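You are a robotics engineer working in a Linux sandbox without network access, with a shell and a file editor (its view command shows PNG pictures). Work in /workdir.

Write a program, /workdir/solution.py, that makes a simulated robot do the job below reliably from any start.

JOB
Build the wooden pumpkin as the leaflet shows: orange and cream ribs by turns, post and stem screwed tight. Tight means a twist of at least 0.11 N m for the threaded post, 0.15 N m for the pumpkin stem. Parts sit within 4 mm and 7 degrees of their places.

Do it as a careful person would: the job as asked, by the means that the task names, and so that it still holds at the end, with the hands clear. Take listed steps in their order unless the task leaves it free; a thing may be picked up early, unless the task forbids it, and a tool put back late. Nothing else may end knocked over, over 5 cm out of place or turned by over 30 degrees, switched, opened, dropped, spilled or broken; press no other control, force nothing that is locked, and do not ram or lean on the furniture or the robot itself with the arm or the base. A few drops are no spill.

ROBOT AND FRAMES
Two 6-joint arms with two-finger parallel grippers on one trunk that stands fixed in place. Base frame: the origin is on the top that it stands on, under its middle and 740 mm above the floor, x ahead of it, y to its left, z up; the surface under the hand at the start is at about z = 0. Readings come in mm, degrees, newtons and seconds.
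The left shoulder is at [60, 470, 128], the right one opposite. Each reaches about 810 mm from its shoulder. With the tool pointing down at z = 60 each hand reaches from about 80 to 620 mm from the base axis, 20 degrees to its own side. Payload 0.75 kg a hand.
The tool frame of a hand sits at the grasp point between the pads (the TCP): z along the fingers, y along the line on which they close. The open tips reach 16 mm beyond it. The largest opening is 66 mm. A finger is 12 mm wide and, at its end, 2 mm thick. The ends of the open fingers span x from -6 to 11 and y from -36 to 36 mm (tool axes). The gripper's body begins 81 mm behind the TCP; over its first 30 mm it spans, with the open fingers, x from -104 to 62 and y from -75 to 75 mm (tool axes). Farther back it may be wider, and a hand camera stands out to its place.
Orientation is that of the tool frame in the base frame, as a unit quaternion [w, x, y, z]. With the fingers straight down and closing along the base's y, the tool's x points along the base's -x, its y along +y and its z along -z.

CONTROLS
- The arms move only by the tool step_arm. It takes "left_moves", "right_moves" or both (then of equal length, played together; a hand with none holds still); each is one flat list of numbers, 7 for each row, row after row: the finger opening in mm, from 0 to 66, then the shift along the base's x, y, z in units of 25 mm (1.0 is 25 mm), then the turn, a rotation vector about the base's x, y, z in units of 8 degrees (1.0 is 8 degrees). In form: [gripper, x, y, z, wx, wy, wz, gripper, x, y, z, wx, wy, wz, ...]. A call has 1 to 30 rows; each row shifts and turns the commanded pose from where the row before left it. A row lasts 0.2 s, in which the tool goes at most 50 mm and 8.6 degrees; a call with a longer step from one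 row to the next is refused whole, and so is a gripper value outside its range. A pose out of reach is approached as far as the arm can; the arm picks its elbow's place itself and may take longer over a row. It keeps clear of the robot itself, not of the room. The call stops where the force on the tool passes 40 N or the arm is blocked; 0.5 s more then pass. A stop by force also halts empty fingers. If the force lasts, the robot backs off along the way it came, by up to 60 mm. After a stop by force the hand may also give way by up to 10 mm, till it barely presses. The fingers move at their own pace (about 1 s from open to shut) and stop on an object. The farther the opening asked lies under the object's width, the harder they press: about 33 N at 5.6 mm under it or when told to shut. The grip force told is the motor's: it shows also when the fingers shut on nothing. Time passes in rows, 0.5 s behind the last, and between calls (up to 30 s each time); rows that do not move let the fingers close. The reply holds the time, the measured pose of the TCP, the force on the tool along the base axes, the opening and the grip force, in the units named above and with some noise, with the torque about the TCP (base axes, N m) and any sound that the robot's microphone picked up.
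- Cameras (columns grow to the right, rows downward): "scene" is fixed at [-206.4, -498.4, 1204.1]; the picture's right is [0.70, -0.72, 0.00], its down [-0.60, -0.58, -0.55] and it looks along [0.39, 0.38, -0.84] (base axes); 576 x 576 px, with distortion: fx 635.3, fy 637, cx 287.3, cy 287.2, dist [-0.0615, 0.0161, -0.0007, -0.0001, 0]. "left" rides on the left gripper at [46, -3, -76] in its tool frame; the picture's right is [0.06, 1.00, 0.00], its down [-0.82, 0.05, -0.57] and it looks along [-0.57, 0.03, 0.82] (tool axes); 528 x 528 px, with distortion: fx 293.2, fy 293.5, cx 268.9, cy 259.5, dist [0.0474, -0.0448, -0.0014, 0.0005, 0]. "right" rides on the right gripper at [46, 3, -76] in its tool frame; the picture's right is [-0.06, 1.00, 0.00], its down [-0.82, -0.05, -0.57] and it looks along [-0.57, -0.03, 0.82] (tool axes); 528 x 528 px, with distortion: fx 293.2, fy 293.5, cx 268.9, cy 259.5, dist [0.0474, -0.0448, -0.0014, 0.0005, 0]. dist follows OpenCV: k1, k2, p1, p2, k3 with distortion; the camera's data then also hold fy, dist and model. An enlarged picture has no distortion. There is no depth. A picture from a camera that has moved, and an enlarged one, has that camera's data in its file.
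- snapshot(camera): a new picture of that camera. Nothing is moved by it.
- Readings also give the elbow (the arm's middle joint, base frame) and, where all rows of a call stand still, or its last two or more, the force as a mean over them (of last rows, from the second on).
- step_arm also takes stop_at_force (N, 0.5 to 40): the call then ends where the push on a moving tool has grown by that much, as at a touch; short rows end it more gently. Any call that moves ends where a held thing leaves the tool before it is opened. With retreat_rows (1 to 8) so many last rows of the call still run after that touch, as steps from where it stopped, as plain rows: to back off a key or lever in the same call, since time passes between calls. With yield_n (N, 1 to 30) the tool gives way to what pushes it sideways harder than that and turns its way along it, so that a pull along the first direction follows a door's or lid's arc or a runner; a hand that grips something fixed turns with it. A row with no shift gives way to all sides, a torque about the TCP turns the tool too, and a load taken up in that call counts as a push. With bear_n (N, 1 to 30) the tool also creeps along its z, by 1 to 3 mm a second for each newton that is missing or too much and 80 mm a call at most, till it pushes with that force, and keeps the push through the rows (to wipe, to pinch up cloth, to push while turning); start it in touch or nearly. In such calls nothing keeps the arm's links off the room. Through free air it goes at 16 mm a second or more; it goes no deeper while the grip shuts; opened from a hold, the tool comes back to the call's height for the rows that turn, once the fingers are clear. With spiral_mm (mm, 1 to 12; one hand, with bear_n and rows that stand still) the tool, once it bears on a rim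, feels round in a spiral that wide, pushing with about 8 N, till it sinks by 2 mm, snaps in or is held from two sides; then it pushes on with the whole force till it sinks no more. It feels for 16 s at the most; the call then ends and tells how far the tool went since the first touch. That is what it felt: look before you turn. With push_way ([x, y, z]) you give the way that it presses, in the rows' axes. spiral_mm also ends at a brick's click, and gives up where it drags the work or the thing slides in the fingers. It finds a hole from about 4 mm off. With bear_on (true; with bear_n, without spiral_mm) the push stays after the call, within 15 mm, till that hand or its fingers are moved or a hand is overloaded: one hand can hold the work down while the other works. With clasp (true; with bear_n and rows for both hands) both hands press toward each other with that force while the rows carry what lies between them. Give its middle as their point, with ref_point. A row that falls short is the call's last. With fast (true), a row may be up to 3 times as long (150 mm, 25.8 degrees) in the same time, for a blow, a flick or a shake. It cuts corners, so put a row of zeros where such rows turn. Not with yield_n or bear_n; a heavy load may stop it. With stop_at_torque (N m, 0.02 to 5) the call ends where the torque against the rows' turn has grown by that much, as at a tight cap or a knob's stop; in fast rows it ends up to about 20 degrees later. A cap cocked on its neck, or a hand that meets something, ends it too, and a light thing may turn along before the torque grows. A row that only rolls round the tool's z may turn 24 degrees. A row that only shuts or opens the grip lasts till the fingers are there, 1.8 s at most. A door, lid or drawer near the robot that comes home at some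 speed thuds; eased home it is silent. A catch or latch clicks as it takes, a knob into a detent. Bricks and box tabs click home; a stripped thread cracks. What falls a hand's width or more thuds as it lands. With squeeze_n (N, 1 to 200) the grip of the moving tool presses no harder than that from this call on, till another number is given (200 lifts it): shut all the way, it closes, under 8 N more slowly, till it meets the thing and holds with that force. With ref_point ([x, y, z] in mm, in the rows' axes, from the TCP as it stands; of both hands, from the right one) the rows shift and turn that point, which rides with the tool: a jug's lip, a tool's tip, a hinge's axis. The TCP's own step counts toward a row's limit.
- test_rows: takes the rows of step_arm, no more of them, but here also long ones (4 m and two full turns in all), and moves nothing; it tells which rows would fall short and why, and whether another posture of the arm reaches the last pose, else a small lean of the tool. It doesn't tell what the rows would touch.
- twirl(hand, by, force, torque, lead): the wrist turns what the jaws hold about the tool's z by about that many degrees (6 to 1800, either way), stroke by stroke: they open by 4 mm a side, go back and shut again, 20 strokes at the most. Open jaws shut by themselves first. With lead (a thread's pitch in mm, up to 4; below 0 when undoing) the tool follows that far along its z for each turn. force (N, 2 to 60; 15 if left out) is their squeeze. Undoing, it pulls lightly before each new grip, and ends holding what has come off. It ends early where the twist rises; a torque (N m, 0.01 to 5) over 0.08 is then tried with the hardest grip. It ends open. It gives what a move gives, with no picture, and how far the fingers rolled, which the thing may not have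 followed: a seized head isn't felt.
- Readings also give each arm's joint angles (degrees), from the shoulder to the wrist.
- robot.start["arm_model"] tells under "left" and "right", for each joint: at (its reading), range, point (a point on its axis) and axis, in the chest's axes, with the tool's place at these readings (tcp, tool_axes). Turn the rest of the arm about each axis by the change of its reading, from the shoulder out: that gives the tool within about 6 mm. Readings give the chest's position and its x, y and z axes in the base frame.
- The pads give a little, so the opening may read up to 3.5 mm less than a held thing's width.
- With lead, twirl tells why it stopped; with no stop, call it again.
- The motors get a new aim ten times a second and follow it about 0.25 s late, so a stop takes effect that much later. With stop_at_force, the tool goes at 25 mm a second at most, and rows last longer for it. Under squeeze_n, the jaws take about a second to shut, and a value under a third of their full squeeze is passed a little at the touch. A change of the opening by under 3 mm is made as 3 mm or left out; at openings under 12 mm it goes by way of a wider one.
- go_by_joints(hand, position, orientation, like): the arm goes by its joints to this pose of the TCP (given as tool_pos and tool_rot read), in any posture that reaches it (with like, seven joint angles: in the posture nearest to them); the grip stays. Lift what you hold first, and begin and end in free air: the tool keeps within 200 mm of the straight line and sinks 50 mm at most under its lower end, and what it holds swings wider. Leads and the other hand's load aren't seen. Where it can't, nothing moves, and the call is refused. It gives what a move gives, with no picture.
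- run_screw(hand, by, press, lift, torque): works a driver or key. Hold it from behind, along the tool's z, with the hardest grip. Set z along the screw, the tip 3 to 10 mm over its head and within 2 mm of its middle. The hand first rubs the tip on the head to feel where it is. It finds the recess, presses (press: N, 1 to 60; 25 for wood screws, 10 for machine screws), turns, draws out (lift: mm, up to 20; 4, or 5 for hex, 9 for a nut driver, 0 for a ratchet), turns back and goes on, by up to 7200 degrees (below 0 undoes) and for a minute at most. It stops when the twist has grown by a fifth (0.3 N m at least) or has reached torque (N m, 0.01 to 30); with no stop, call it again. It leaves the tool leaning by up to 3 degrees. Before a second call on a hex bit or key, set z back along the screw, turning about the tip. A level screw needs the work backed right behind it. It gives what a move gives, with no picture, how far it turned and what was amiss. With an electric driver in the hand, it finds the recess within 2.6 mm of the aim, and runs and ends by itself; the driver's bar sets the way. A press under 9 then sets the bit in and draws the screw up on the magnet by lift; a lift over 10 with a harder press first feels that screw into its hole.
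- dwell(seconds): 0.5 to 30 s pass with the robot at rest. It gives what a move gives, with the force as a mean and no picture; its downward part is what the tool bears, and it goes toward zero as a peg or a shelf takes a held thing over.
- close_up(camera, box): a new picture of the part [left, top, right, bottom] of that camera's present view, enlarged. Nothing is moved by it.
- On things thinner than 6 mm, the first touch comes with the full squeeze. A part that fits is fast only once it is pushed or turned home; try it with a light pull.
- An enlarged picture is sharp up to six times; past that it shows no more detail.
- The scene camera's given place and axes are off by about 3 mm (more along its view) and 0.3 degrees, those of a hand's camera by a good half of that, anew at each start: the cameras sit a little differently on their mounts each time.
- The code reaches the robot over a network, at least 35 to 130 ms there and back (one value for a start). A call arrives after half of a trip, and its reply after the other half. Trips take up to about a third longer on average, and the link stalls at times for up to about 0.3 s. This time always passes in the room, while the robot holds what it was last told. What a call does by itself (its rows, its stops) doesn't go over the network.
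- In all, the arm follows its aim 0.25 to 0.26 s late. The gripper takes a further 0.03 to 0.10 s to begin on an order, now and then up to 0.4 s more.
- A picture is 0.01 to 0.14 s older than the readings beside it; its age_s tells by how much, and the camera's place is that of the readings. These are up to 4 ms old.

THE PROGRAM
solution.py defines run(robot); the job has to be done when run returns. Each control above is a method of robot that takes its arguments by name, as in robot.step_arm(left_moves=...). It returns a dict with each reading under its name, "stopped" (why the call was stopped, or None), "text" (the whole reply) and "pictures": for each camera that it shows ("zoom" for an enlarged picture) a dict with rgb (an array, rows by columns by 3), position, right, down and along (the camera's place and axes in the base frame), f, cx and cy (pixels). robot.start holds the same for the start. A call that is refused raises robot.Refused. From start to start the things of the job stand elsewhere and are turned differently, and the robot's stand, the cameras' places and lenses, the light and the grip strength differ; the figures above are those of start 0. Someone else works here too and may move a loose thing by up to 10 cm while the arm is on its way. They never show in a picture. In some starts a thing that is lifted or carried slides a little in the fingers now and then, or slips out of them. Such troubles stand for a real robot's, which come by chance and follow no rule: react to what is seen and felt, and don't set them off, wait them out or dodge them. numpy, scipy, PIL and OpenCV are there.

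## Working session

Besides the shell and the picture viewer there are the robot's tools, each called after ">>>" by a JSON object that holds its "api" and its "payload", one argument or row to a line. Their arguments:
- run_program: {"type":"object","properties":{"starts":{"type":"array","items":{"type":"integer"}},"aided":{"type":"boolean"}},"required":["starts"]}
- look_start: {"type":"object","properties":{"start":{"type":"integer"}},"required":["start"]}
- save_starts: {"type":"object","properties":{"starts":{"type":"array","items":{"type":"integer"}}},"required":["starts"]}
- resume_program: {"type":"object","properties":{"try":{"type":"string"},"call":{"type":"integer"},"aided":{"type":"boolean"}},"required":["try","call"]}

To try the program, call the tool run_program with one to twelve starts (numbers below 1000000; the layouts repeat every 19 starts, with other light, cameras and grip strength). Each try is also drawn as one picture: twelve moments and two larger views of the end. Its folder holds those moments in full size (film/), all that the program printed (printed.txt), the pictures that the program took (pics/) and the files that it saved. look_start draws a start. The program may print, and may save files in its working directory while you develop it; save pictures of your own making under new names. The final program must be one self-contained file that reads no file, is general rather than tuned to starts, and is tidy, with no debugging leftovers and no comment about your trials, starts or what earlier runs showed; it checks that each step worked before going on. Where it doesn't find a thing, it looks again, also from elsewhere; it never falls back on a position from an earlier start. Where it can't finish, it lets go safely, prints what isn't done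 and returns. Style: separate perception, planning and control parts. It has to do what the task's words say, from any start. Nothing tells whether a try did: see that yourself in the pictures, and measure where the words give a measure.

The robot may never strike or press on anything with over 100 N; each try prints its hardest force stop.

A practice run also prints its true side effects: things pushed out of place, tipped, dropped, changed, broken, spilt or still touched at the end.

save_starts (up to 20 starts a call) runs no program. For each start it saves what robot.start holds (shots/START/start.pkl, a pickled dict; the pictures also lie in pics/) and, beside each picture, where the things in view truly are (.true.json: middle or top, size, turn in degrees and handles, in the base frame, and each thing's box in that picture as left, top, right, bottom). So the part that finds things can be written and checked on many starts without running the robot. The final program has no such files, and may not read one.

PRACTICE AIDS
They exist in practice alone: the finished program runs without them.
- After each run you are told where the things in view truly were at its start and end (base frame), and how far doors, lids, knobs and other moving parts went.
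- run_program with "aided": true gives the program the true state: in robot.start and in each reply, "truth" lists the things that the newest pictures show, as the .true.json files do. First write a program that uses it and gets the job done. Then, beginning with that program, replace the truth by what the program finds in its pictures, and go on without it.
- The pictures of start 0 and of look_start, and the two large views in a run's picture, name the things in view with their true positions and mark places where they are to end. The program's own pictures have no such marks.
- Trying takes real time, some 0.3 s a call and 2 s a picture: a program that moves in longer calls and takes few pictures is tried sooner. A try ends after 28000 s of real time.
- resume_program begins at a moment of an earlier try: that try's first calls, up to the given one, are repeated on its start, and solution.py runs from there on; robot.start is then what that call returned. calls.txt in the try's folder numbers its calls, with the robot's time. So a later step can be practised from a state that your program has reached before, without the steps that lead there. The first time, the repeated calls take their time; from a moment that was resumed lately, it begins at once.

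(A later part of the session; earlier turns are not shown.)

```bash
cd /workdir && cat src/h_planning.py src/i_control.py
```

```text
# =====================================================================================
# Planning: clear paths, viewpoints and grasps
# =====================================================================================

OPEN, FINGERTIPS = 66.0, (0, 0, 16)
LEVERS = np.array([8.0, 8.0, 7.0, 3.5, 4.5, 2.0])
UPPER_ARM = np.array([(0, 0, z, 42) for z in (70, 120, 170, 220, 265)] + [(25, 0, 295, 42)], float)
FOREARM = np.array([(0, 0, 0, 46), (0, 0, 50, 42), (0, 0, 100, 36), (0, 0, 145, 36), (0, 0, 190, 40),
                    (0, 0, 240, 46), (0, 0, 295, 50)], float)
PALM = np.array([(0, 0, -170, 42), (-8, 0, -122, 36), (49, 0, -81, 18), (-58, 0, -124, 25),
                 *((-89, y, -113, 27) for y in (-10, 10)),
                 *((x, y, -88, 21) for x in (-15, 13) for y in (-63, -38, -13, 13, 38, 63))], float)
FINGER = np.array([(side * (6 + 0.33 * depth - radius), radius, 16 - depth, radius)
                   for depth, radius in ((1.5, 1.5), (6, 2.2), (11, 3.2), (17, 4.4), (24, 5.8), (33, 7.6), (44, 9.8),
                                         (57, 12.4), (75, 16)) for side in (-1, 0, 1)])


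def hand_balls(opening):
    """The gripper as balls (x, y, z, radius) in the tool frame."""
    finger = FINGER + [0, opening / 2, 0, 0]
    return np.r_[PALM, finger, finger * [1, -1, 1, 1]]


def placed(balls, places):
    """The balls in each of these poses."""
    middles = balls[:, :3] @ np.swapaxes(places[..., :3, :3], -1, -2) + places[..., None, :3, 3]
    return np.concatenate([middles, np.broadcast_to(balls[:, 3:], middles.shape[:-1] + (1,))], -1)


def arm_balls(chain, joints, opening):
    links = chain.links(joints)
    return np.concatenate([placed(UPPER_ARM, links[..., 1, :, :]), placed(FOREARM, links[..., 2, :, :]),
                           placed(hand_balls(opening), links[..., 5, :, :])], -2)


def gaps(balls, others):
    """The least gap between each set of balls and the other set, or the other sets one by one."""
    squares = ((balls[..., :3] ** 2).sum(-1)[..., None] + (others[..., :3] ** 2).sum(-1)[..., None, :]
               - 2 * balls[..., :3] @ np.swapaxes(others[..., :3], -1, -2))
    return (np.sqrt(np.maximum(squares, 0)) - balls[..., 3:] - others[..., None, :, 3]).min((-1, -2))


def travel_length(joints):
    """About how far the hand goes when the joints change by so much."""
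    return length(joints * LEVERS)


def between(start, goal, step):
    count = int(travel_length(goal - start) / step) + 2
    return start + np.linspace(0, 1, count)[:, None] * (goal - start)


class Space:
    """The room that an arm has among some bodies and the other arm's balls, with the points of its load."""
    FAR, MARGIN = 40.0, 22.0
    TABLE_WIDTH, TABLE_DEPTH, SIDE_HEIGHT, FLOOR = 590.0, 740.0, 230.0, -4.0

    def __init__(self, chain, opening, bodies, others, load=np.zeros((0, 3))):
        self.chain, self.opening, self.others = chain, opening, others
        self.load = np.c_[load, np.ones(len(load))]
        self.bodies = [(body.shape, inverse(body.world()), carry(body.world(), body.shape.middle)) for body in bodies]

    def clearance(self, joints):
        joints = np.atleast_2d(joints)
        balls = np.concatenate([arm_balls(self.chain, joints, self.opening), placed(self.load, self.chain.tool(joints))], 1)
        upper, balls = balls[:, :len(UPPER_ARM)], balls[:, len(UPPER_ARM):]
        x, y, z, radius = np.moveaxis(balls, -1, 0)
        sides = np.maximum(self.TABLE_WIDTH - np.abs(y), z - self.SIDE_HEIGHT)
        room = np.minimum(np.min([z - self.FLOOR, self.TABLE_DEPTH - x, sides], 0) - radius, self.FAR)
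        for shape, into, middle in self.bodies:
            near = length(balls[..., :3] - middle) - radius - shape.radius < room
            if near.any():
                room[near] = np.minimum(room[near], shape.distance(carry(into, balls[near, :3])) - radius[near])
        room = np.minimum(room.min(1), gaps(balls[:, len(FOREARM):], upper))
        return np.minimum(room, gaps(balls, self.others)) if len(self.others) else room

    def path(self, start, goal, random):
        """Postures from start to goal that keep clear, less so near cramped ends; None if none are found."""
        ends = np.array([start, goal])
        end_room = self.clearance(ends) - 2

        def clear(one, other):
            for joints in (between(one, other, 45.0), between(one, other, 8.0)):
                need = (end_room + 0.12 * travel_length(joints[:, None] - ends)).min(1)
                if (self.clearance(joints) < np.minimum(need, self.MARGIN)).any():
                    return False
            return True

        corners = [start, goal] if clear(start, goal) else self._explore(start, goal, clear, random)
        if corners is None:
            return None
        for _ in range(30 if len(corners) > 2 else 0):
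            dense = [joints for pair in zip(corners, corners[1:]) for joints in between(*pair, 60.0)[:-1]] + [goal]
            one, other = sorted(random.integers(len(dense), size=2))
            if other > one + 1 and clear(dense[one], dense[other]):
                corners = dense[:one + 1] + dense[other:]
        return np.concatenate([between(*pair, 4.0)[:-1] for pair in zip(corners, corners[1:])] + [[goal]])

    def _explore(self, start, goal, clear, random):
        """Grow trees of clear moves from both ends till they meet."""
        trees = [[(start, None)], [(goal, None)]]

        def nearest(tree, joints):
            return tree[np.argmin(travel_length(np.array([node[0] for node in tree]) - joints))]

        def branch(node):
            return [] if node is None else [node[0]] + branch(node[1])

        for count in range(900):
            tree, other = trees[count % 2], trees[1 - count % 2]
            aim = tree[random.integers(len(tree))][0] + random.normal(size=6) * random.choice([15, 50, 120]) / LEVERS
            aim = np.clip(aim + random.random() * np.array([0, -14, 5, 0, 9, 0]), self.chain.low, self.chain.high)
            parent = nearest(tree, aim)
            if clear(parent[0], aim):
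                tree.append((aim, parent))
                meeting = nearest(other, aim)
                if clear(aim, meeting[0]):
                    corners = branch(tree[-1])[::-1] + branch(meeting)
                    return corners[::-1] if count % 2 else corners
        return None


def straight(chain, start, goal):
    """Postures that take the tool along the straight line between two poses."""
    twist = to_twist(inverse(start) @ goal)
    parts = np.linspace(0, 1, int(length(twist) / 2) + 2)
    return chain.solve(np.array([start @ from_twist(part * twist) for part in parts]))


def strain(chain, joints):
    """A cost that grows toward the joints' limits and is infinite beyond them."""
    room = chain.room(joints)
    return np.where(room < 0, np.inf, (np.maximum(18 - room, 0) / 10) ** 2)


def viewpoints(chain, mount, target, distances, elevations, rolls=(0,)):
    """The postures in which the hand's camera has the target just beyond the open fingers, and the tool's poses."""
    tools = np.array([
        shift(*target) @ turn(z=heading) @ turn(y=90 + elevation) @ turn(z=roll) @ shift(z=-distance) @ turn(y=12)
        @ shift(*-mount[:3, 3]) for heading in range(0, 360, 15) for elevation in elevations
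        for distance in distances for roll in rolls])
    joints = chain.solve(tools)
    reached = chain.room(joints) > 3
    return joints[reached], tools[reached]


def opening_for(grasp):
    return min(OPEN, grasp.width + 20)


Hold = namedtuple("Hold", "cost grasp place joints")
BACK_OFF = shift(z=-42)


def holds(chain, kind, grasps, places, rise):
    """For each grasp, the ways that an arm can hold a part at one of the places, come there and lift it; best first."""
    places = np.array([place @ spin for place in places for spin in kind.turns])
    tools = places[None] @ np.array([grasp.place for grasp in grasps])[:, None]
    joints = chain.solve(np.array([tools, tools @ BACK_OFF, shift(z=rise) @ tools]))
    costs = strain(chain, joints).mean(0) + (joints[0, ..., 5] / 130) ** 2 + (joints[0, ..., 3] / 100) ** 2
    costs[np.abs(joints - joints[0]).max((0, -1)) > 45] = np.inf
    return [[Hold(costs[g, p], grasp, places[p], joints[:, g, p]) for p in np.argsort(costs[g]) if costs[g, p] < np.inf]
            for g, grasp in enumerate(grasps)]


def clear_hold(choices, chain, bodies):
    """The best of some holds, all with one grasp. The less room the hand has, the more a hold costs."""
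    if not choices:
        return None
    space = Space(chain, opening_for(choices[0].grasp), bodies, ())
    room = space.clearance(np.concatenate([hold.joints[:2] for hold in choices])).reshape(-1, 2).min(1)
    return min((hold._replace(cost=hold.cost + (max(0, 9 - gap) / 4) ** 2)
                for hold, gap in zip(choices, room) if gap > -3), key=first, default=None)


def leave_room(given, taken):
    """Whether two hands can hold a part by these grasps, come there and leave."""
    hands = [placed(hand_balls(opening_for(grasp)), np.array([grasp.place, grasp.place @ BACK_OFF])).reshape(-1, 4)
             for grasp in (given, taken)]
    return gaps(*hands) > 3


def meetings(giver, given, taker, taken, random):
    """Postures in which two arms hold one part by the grasps `given` and `taken`, and drawn back; best first."""
    places = np.tile(np.eye(4), (6000, 1, 1))
    places[:, :3, :3] = Rotation.random(len(places), random_state=random).as_matrix()
    places[:, :3, 3] = random.uniform((260, -120, 260), (430, 120, 380), (len(places), 3))
    places = places @ inverse(taken.place)
    giving, taking = (chain.solve(np.array([places @ grasp.place, places @ grasp.place @ BACK_OFF @ BACK_OFF]))
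                      for chain, grasp in ((giver, given), (taker, taken)))
    costs = sum(strain(chain, joints).sum(0) + (joints[0, :, 3:] ** 2 / [100 ** 2, 200 ** 2, 130 ** 2]).sum(1)
                + np.where(np.abs(joints[1] - joints[0]).max(1) > 45, np.inf, 0)
                for chain, joints in ((giver, giving), (taker, taking)))
    return [(giving[:, k], taking[:, k]) for k in np.argsort(costs)[:60] if costs[k] < np.inf]


def parking_postures(chain, eye, count=3):
    """Raised postures that hide little of the table from an eye; each shows most of what the ones before hide."""
    postures = np.array([(chain.outward * swing, lean, 68 - lean, 0, 100, 0)
                         for swing in (0, 25, 45, 62) for lean in (-40, -15, 5)], float)
    points = np.concatenate([ground_spots((330, 0), (230, 460), 25) + height * UP for height in (0, 120)])
    weights = 1 + 4 * (length(points[:, :2] - (240, -30)) < 150)
    hidden = np.array([Blockers(balls=arm_balls(chain, joints, OPEN)).hide(points, eye) for joints in postures])
    chosen, unseen = [], np.ones(len(points), bool)
    for _ in range(count):
        costs = hidden @ (weights * (unseen + 0.05)) + 3 * np.abs(np.abs(postures[:, 0]) - 25) / 25
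        chosen.append(next(k for k in np.argsort(costs) if k not in chosen))
        unseen &= hidden[chosen[-1]]
    return postures[chosen]


# =====================================================================================
# Control
# =====================================================================================

class Trouble(Exception):
    """A step did not work."""


class Stop(Trouble):
    """The robot has ended a move early."""


class Arm:
    """Moves one arm. Poses and postures are true ones; the joints' play is taken up ahead of each move."""
    USUAL_PLAY = np.array([0.25, 0.5, 0.3, 0.05, 0.05, 0.2])
    SAG = np.array([0, 0.14, 0.13, 0.5, 0.5, 0])
    SHIFTS = np.mgrid[-1:1.01:0.2, -1:1.01:0.2, -1:1.01:0.2].reshape(3, -1).T
    ROWS, ROW_MM, ROW_DEGREES = 30, 34.0, 7.0

    def __init__(self, robot, side):
        self.robot, self.side, start = robot, side, robot.start
        self.nominal = Chain(start["arm_model"][side], np.array(start["chest position"]))
        mount = inverse(self._read_pose(start)) @ picture_pose(start["pictures"][side])
        self.calibration = Calibration(self.nominal, mount)
        self.chain, self.tool, self.fix = self.calibration.chain, Frame(np.eye(4)), np.eye(4)
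        self.pads, self.eye = Frame(np.eye(4), self.tool), Frame(np.eye(4), self.tool)
        self.part = self.grasp = None
        self.opening, self.most_play = OPEN, self.USUAL_PLAY
        self._note(start)
        self._rebase()

    def _read_pose(self, reply):
        w, x, y, z = reply[f"{self.side}_tool_rot"]
        return pose(Rotation.from_quat([x, y, z, w]).as_matrix(), reply[f"{self.side}_tool_pos"])

    def _note(self, reply):
        self.gap, self.force = reply[f"{self.side}_opening"], np.array(reply[f"{self.side}_ft_force"])
        self.read = self.nominal.solve(self._read_pose(reply))
        self.refresh()

    def _rebase(self):
        """Guess the robot's command, which was set anew, from the readings."""
        self.command, self.in_step = self.read - self.SAG * self.chain.loads(self.read), False
        self.wanted, self.play, self.owed = self.read, np.zeros(6), np.zeros(6)

    def fall_in_step(self):
        """Make the guessed command the robot's own, so that single joints can be moved alone. Needs free air."""
        if not self.in_step:
            self._rebase()
            tool = self.nominal.tool(self.command)
            try:
                self._note(self.robot.go_by_joints(
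                    hand=self.side, position=tool[:3, 3].tolist(), like=np.insert(self.command, 2, 0).tolist(),
                    orientation=np.roll(Rotation.from_matrix(tool[:3, :3]).as_quat(), 1).tolist()))
                self.in_step = True
            except self.robot.Refused:
                pass

    def refresh(self):
        self.joints = self.calibration.true(self.read)
        self.tool.local, self.eye.local = self.fix @ self.chain.tool(self.joints), self.calibration.mount

    def keep_fit(self):
        """Keep what a fit has found of the tool's pose, for the moves nearby."""
        self.fix = self.tool.local @ inverse(self.chain.tool(self.joints))

    def balls(self):
        balls = arm_balls(self.chain, self.joints, self.gap)
        return placed(balls, self.fix)

    def follow(self, path, room=None, pace=1.0):
        """Go through a dense row of postures, slowly at its ends and where there is little room."""
        tools = self.chain.tool(path)
        turns = Rotation.from_matrix(tools[1:, :3, :3] @ np.swapaxes(tools[:-1, :3, :3], 1, 2)).magnitude() / DEG
        steps = np.maximum(length(np.diff(tools[:, :3, 3], axis=0)), turns * self.ROW_MM / self.ROW_DEGREES) + 1e-6
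        gone = np.cumsum(steps) - steps / 2
        speeds = np.minimum(pace * self.ROW_MM, 4 + 0.6 * np.minimum(gone, steps.sum() - gone))
        if room is not None:
            speeds = np.minimum(speeds, np.maximum(6, 1.1 * minimum_filter1d(room, 15)[1:]))
        times = np.r_[0, np.cumsum(steps / speeds)]
        moments = np.linspace(0, times[-1], int(times[-1]) + 2)[1:]
        postures = self.calibration.read(np.array([np.interp(moments, times, joint) for joint in path.T]).T)
        self.ease()
        for group in np.array_split(postures, 1 + len(postures) // self.ROWS):
            self._play([self._row(posture) for posture in group] + [self._row(group[-1])])

    def _row(self, wanted):
        play = np.clip(self.play + 6 * (wanted - self.wanted), -self.most_play, self.most_play)
        command = self.command + wanted - self.wanted + play - self.play
        self.wanted, self.play = wanted, play
        return self._row_to(command)

    def _row_to(self, command):
        before, after = self.nominal.tool([self.command, command])
        self.command = command
        spin = Rotation.from_matrix(after[:3, :3] @ before[:3, :3].T).as_rotvec() / DEG
        return [self.opening, *(after[:3, 3] - before[:3, 3]) / 25, *spin / 8]

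    def _play(self, rows):
        try:
            reply = self.robot.step_arm(**{f"{self.side}_moves": [float(value) for row in rows for value in row]})
        except self.robot.Refused as refusal:
            self._rebase()
            raise Trouble(f"the {self.side} arm refused a move: {refusal}") from None
        self._note(reply)
        short = any("out of reach" in key for key in reply)
        if reply["stopped"] or short:
            self._rebase()
        if self.part and not self.holding():
            raise Trouble(f"the {self.part.name} slipped out of the {self.side} hand")
        if reply["stopped"] or short:
            raise Stop(f"the {self.side} arm stopped: {reply['stopped'] or 'out of reach'}")
        return reply

    def holding(self):
        return self.gap > self.grasp.width - max(3.5, 0.3 * self.grasp.width)

    def grip(self, opening):
        if opening != self.opening:
            self.opening = opening
            self._play([[opening, 0, 0, 0, 0, 0, 0]])

    def take(self, part, grasp):
        """Shut the fingers on a part, which rides on the hand from then on."""
        self.grip(0.0)
        self.grasp = grasp
        if not self.holding() or self.gap > grasp.width + 3:
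            self.grip(opening_for(grasp))
            raise Trouble(f"the {self.side} hand missed the {part.name}")
        self.part, self.pads.local = part, np.eye(4)
        part.frame.parent, part.frame.local = self.pads, inverse(grasp.place)

    def let_go(self):
        self.part = None
        self.grip(opening_for(self.grasp))

    def in_hand(self):
        """The pose of the held part in the tool frame."""
        return self.pads.local @ self.part.frame.local

    def held_grasp(self):
        return self.grasp._replace(place=inverse(self.in_hand()))

    def slide(self, place, pace=0.4):
        """Take the tool straight to a pose."""
        path = straight(self.chain, self.chain.tool(self.joints), inverse(self.fix) @ place)
        if self.chain.room(path).min() < min(self.chain.room(path[0]), -2.5) or np.abs(np.diff(path, axis=0)).max() > 20:
            raise Trouble(f"the {self.side} arm can't go straight there")
        self.follow(path, pace=pace)

    def _joint_slopes(self):
        """How far the commanded joints turn for each mm that the command shifts."""
        start = self.nominal.tool(self.command)
        return self.nominal.solve(np.array([shift(*way) @ start for way in np.eye(3)])) - self.command

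    def _point_slopes(self, point):
        """How far a point of the tool goes for each degree of each joint."""
        links = self.chain.links(self.joints)
        return np.cross(self.chain.axes(links), carry(links[5], point) - links[:, :3, 3]) * DEG

    def _shift_command(self, by):
        self.command = self.nominal.solve(shift(*by) @ self.nominal.tool(self.command))
        self._play([[self.opening, *by / 25, 0, 0, 0], [self.opening] + [0] * 6])
        self.wanted = self.read

    def creep(self, step, point=(0, 0, 0), free=False):
        """Shift a point of the tool by a few mm, by that shift of the command which gets it there despite the play.

        What a blocked tool fails to do is owed, and makes it press. In `free` air the step tells how large the play is.
        """
        joint_slopes, point_slopes, by = self._joint_slopes(), self._point_slopes(point), np.array(step, float)
        for span in (10, 2):
            shifts = by + span * self.SHIFTS
            strains = self.play + shifts @ joint_slopes
            moves = strains - np.clip(strains, -self.most_play, self.most_play)
            best = np.argmin(length(moves @ point_slopes - step) ** 2 + 0.004 * length(shifts - step) ** 2)
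            by = shifts[best]
        before, swing = self.read, (strains[best] - moves[best] - self.play) / self.most_play
        self.play = strains[best] - moves[best]
        self._shift_command(by)
        short = moves[best] - (self.read - before)
        blocked = not free and (self.read - before) @ point_slopes @ step < 0.5 * length(step) ** 2
        self.owed = (self.owed + short) * blocked
        if free:
            self.play = self.play / self.most_play
            self.most_play = np.clip(self.most_play + 0.5 * short * swing / (swing ** 2 + 2), 0.03, 1.0)
            self.play = self.play * self.most_play

    def overtravel(self):
        """How many mm lower the tool would be if nothing held it up."""
        return -self.owed @ self._point_slopes((0, 0, 0))[:, 2]

    def touch_down(self, most=6.0):
        """Go on along the fingers till their tips rest lightly on something."""
        for _ in range(int(most / 1.5)):
            self.creep(1.5 * self.tool.world()[:3, 2])
            if self.overtravel() > 2:
                break
        self.ease()

    def ease(self):
        """Take most of the pressure off."""
        by, strain = -0.5 * self.owed @ self._point_slopes((0, 0, 0)), self.play + self.owed
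        self.owed, self.wanted = np.zeros(6), self.read
        if length(by) > 1.5:
            self.play = np.clip(strain + by @ self._joint_slopes(), -self.most_play, self.most_play)
            self._shift_command(by)

    def roll(self, to, step=20.0):
        """Turn the last joint alone to an angle. Gives the torque that it then bears, friction included."""
        count = int(abs(to - self.command[5]) / step) + 1
        commands = [np.r_[self.command[:5], angle] for angle in np.linspace(self.command[5], to, count + 1)[1:]]
        reply = self._play([[self.opening, 0, 0, 0, *self._row_to(command)[4:]] for command in commands])
        return -self.tool.world()[:3, 2] @ reply[f"{self.side}_ft_torque"]

    def glide(self, goal, point=(0, 0, 0), within=0.6, stride=3.0, free=True):
        """Take a point of the tool to a goal nearby, in small steps that keep to the straight line."""
        start = carry(self.tool.world(), point)
        count = int(length(goal - start) / stride) + 1
        for part in [*np.arange(1, count) / count, *np.ones(6)]:
            miss = start + part * (goal - start) - carry(self.tool.world(), point)
            if part == 1 and length(miss * [1, 1, 0.5]) < within:
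                return
            self.creep(miss * min(1, 1.5 * stride / length(miss)), point, free)

    def settle(self, place, point=(0, 0, 0), within=0.6):
        """Bring the tool to a pose nearby, most precisely at one of its points."""
        off = to_twist(inverse(self.tool.world()) @ place)
        if length(off[3:]) > 1.3 or length(off[:3]) > 12:
            self.slide(place, pace=0.25)
        self.glide(carry(place, point), point, within, stride=6.0)
```

>>> {"api": "run_program", "payload": {
  "starts": [1,10,0,4],
  "aided": true
}}

```text
start 1: the program ran to its end; ended at 1462 s after 1218 calls; force stops 0; side effects: none; picture: runs/040_start1/film.png
truly, at the start (base frame, mm): round pumpkin base middle [252.0, -18.0, 19.0], turned -87.0 degrees; orange rib middle [427.0, 394.0, 78.0], turned 163.0 degrees; cream rib middle [402.0, 310.0, 78.0], turned 163.0 degrees; orange rib middle [415.0, 352.0, 78.0], turned 163.0 degrees; cream rib middle [450.0, -313.0, 78.0], turned 143.0 degrees; orange rib middle [477.0, -278.0, 78.0], turned 143.0 degrees; cream rib middle [389.0, 268.0, 78.0], turned 163.0 degrees; orange rib middle [423.0, -348.0, 78.0], turned 143.0 degrees; cream rib middle [397.0, -383.0, 78.0], turned 143.0 degrees; green crown middle [158.0, 149.0, 11.0], turned -96.0 degrees; wooden leaf middle [149.0, -188.0, 43.0], turned -178.0 degrees; wooden leaf middle [151.0, -232.0, 43.0], turned -178.0 degrees; threaded post middle [370.0, 228.0, 81.0], turned 73.0 degrees; pumpkin stem middle [327.0, -186.0, 22.0], turned 73.0 degrees; short rib rack middle [432.0, -327.0, 11.0], turned -127.0 degrees; long rib rack middle [396.0, 312.0, 11.0], turned -107.0 degrees
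truly, at the end (base frame, mm): round pumpkin base middle [252.0, -18.0, 19.0], turned -88.0 degrees; orange rib middle [250.0, 45.0, 80.0], turned 92.0 degrees; cream rib middle [295.0, 29.0, 80.0], turned 47.0 degrees; orange rib middle [189.0, -21.0, 80.0], turned -178.0 degrees; cream rib middle [299.0, -61.0, 80.0], turned -43.0 degrees; orange rib middle [316.0, -15.0, 80.0], turned 2.0 degrees; cream rib middle [206.0, 25.0, 80.0], turned 137.0 degrees; orange rib middle [255.0, -81.0, 80.0], turned -88.0 degrees; cream rib middle [211.0, -66.0, 80.0], turned -133.0 degrees; green crown middle [252.0, -17.0, 153.0], turned -86.0 degrees; wooden leaf middle [249.0, 27.0, 184.0], turned 94.0 degrees; wooden leaf middle [254.0, -61.0, 184.0], turned -86.0 degrees; threaded post middle [252.0, -18.0, 99.0], turned 167.0 degrees; pumpkin stem middle [252.0, -18.0, 186.0], turned 115.0 degrees; leaf pane middle [280.0, -889.0, 66.0], turned 0.0 degrees; leaf pane middle [280.0, -937.0, 66.0], turned 0.0 degrees
Trouble: the stem is not where it was.
Trouble: the stem is not where it was.
BUILT
[]

start 10: the program ran to its end; ended at 1159 s after 972 calls; force stops 0; side effects: none; picture: runs/040_start10/film.png
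truly, at the start (base frame, mm): round pumpkin base middle [249.0, -43.0, 19.0], turned -65.0 degrees; orange rib middle [366.0, 402.0, 78.0], turned -144.0 degrees; cream rib middle [418.0, 331.0, 78.0], turned -144.0 degrees; orange rib middle [392.0, 367.0, 78.0], turned -144.0 degrees; cream rib middle [477.0, -382.0, 78.0], turned 153.0 degrees; orange rib middle [497.0, -343.0, 78.0], turned 153.0 degrees; cream rib middle [444.0, 295.0, 78.0], turned -144.0 degrees; orange rib middle [458.0, -421.0, 78.0], turned 153.0 degrees; cream rib middle [438.0, -461.0, 78.0], turned 153.0 degrees; green crown middle [170.0, 175.0, 11.0], turned -90.0 degrees; wooden leaf middle [177.0, -318.0, 43.0], turned -143.0 degrees; wooden leaf middle [203.0, -353.0, 43.0], turned -143.0 degrees; threaded post middle [464.0, 256.0, 81.0], turned 126.0 degrees; pumpkin stem middle [349.0, -212.0, 22.0], turned 97.0 degrees; long rib rack middle [412.0, 327.0, 11.0], turned -54.0 degrees; leaf block middle [209.0, -322.0, 11.0], turned -53.0 degrees
truly, at the end (base frame, mm): round pumpkin base middle [249.0, -43.0, 19.0], turned -65.0 degrees; orange rib middle [192.0, -70.0, 80.0], turned -155.0 degrees; cream rib middle [190.0, -21.0, 80.0], turned 160.0 degrees; orange rib middle [222.0, 14.0, 80.0], turned 116.0 degrees; cream rib middle [309.0, -65.0, 80.0], turned -20.0 degrees; orange rib middle [306.0, -16.0, 80.0], turned 25.0 degrees; cream rib middle [271.0, 16.0, 80.0], turned 70.0 degrees; orange rib middle [276.0, -100.0, 80.0], turned -65.0 degrees; cream rib middle [227.0, -103.0, 80.0], turned -110.0 degrees; green crown middle [248.0, -43.0, 153.0], turned -61.0 degrees; wooden leaf middle [177.0, -318.0, 43.0], turned -143.0 degrees; wooden leaf middle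 [203.0, -353.0, 43.0], turned -143.0 degrees; threaded post middle [249.0, -43.0, 99.0], turned -74.0 degrees; pumpkin stem middle [416.0, -210.0, 11.0], turned 90.0 degrees; long rib rack middle [411.0, 327.0, 11.0], turned -54.0 degrees; leaf block middle [209.0, -322.0, 11.0], turned -53.0 degrees
Trouble: the stem slipped out of the right hand.
Trouble: the right hand has no room to hold the stem.
Trouble: no hand can take the stem to its place.
Trouble: no hand can take the stem to its place.
Trouble: no hand can take the stem to its place.
NOT DONE: the stem, lining up the crown, leaf 1, leaf 2, the last look
[]

start 0: the program ran to its end; ended at 1561 s after 1251 calls; force stops 0; side effects: none; picture: runs/040_start0/film.png
truly, at the start (base frame, mm): round pumpkin base middle [248.0, -5.0, 19.0], turned -89.0 degrees; orange rib middle [401.0, 407.0, 78.0], turned -145.0 degrees; cream rib middle [452.0, 335.0, 78.0], turned -145.0 degrees; orange rib middle [426.0, 371.0, 78.0], turned -145.0 degrees; cream rib middle [417.0, -289.0, 78.0], turned 154.0 degrees; orange rib middle [436.0, -249.0, 78.0], turned 154.0 degrees; cream rib middle [477.0, 299.0, 78.0], turned -145.0 degrees; orange rib middle [398.0, -328.0, 78.0], turned 154.0 degrees; cream rib middle [378.0, -368.0, 78.0], turned 154.0 degrees; green crown middle [294.0, 163.0, 11.0], turned -92.0 degrees; wooden leaf middle [97.0, -290.0, 43.0], turned -174.0 degrees; wooden leaf middle [101.0, -334.0, 43.0], turned -174.0 degrees; threaded post middle [497.0, 259.0, 81.0], turned 125.0 degrees; pumpkin stem middle [159.0, -142.0, 22.0], turned 103.0 degrees; long rib rack middle [446.0, 331.0, 11.0], turned -55.0 degrees; short rib rack middle [401.0, -306.0, 11.0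], turned -116.0 degrees
truly, at the end (base frame, mm): round pumpkin base middle [248.0, -6.0, 19.0], turned -90.0 degrees; orange rib middle [293.0, 39.0, 80.0], turned 45.0 degrees; cream rib middle [312.0, -5.0, 80.0], turned 0.0 degrees; orange rib middle [203.0, 39.0, 80.0], turned 135.0 degrees; cream rib middle [249.0, -69.0, 80.0], turned -89.0 degrees; orange rib middle [292.0, -52.0, 80.0], turned -45.0 degrees; cream rib middle [248.0, 58.0, 80.0], turned 91.0 degrees; orange rib middle [206.0, -52.0, 80.0], turned -135.0 degrees; cream rib middle [185.0, -6.0, 80.0], turned -179.0 degrees; green crown middle [249.0, -5.0, 153.0], turned -133.0 degrees; wooden leaf middle [279.0, 27.0, 184.0], turned 47.0 degrees; wooden leaf middle [219.0, -38.0, 184.0], turned -133.0 degrees; threaded post middle [248.0, -6.0, 99.0], turned 154.0 degrees; pumpkin stem middle [248.0, -6.0, 186.0], turned 85.0 degrees; leaf pane middle [280.0, -939.0, 66.0], turned 0.0 degrees; leaf pane middle [280.0, -987.0, 66.0], turned 0.0 degrees
BUILT
[]

start 4: the program ran to its end; ended at 1462 s after 1221 calls; force stops 0; side effects: none; picture: runs/040_start4/film.png
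truly, at the start (base frame, mm): round pumpkin base middle [226.0, -47.0, 19.0], turned -63.0 degrees; orange rib middle [405.0, 426.0, 78.0], turned 164.0 degrees; cream rib middle [381.0, 341.0, 78.0], turned 164.0 degrees; orange rib middle [393.0, 383.0, 78.0], turned 164.0 degrees; cream rib middle [474.0, -237.0, 78.0], turned -168.0 degrees; orange rib middle [465.0, -194.0, 78.0], turned -168.0 degrees; cream rib middle [369.0, 298.0, 78.0], turned 164.0 degrees; orange rib middle [483.0, -280.0, 78.0], turned -168.0 degrees; cream rib middle [492.0, -324.0, 78.0], turned -168.0 degrees; green crown middle [303.0, 141.0, 11.0], turned -120.0 degrees; wooden leaf middle [113.0, -254.0, 43.0], turned 180.0 degrees; wooden leaf middle [113.0, -298.0, 43.0], turned 180.0 degrees; threaded post middle [351.0, 258.0, 81.0], turned 74.0 degrees; pumpkin stem middle [214.0, -215.0, 22.0], turned 63.0 degrees; long rib rack middle [375.0, 343.0, 11.0], turned -106.0 degrees; short rib rack middle [472.0, -260.0, 11.0], turned -78.0 degrees
truly, at the end (base frame, mm): round pumpkin base middle [226.0, -47.0, 19.0], turned -63.0 degrees; orange rib middle [165.0, -27.0, 80.0], turned 162.0 degrees; cream rib middle [170.0, -75.0, 80.0], turned -152.0 degrees; orange rib middle [247.0, 13.0, 80.0], turned 72.0 degrees; cream rib middle [253.0, -104.0, 80.0], turned -63.0 degrees; orange rib middle [207.0, -107.0, 80.0], turned -108.0 degrees; cream rib middle [282.0, -17.0, 80.0], turned 27.0 degrees; orange rib middle [286.0, -66.0, 80.0], turned -17.0 degrees; cream rib middle [197.0, 10.0, 80.0], turned 117.0 degrees; green crown middle [225.0, -46.0, 153.0], turned -110.0 degrees; wooden leaf middle [240.0, -5.0, 184.0], turned 70.0 degrees; wooden leaf middle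 [211.0, -88.0, 184.0], turned -109.0 degrees; threaded post middle [226.0, -47.0, 99.0], turned 177.0 degrees; pumpkin stem middle [226.0, -47.0, 186.0], turned 75.0 degrees; leaf pane middle [280.0, -939.0, 66.0], turned 0.0 degrees; leaf pane middle [280.0, -987.0, 66.0], turned 0.0 degrees
Trouble: the crown is not where it was.
BUILT
[]
```

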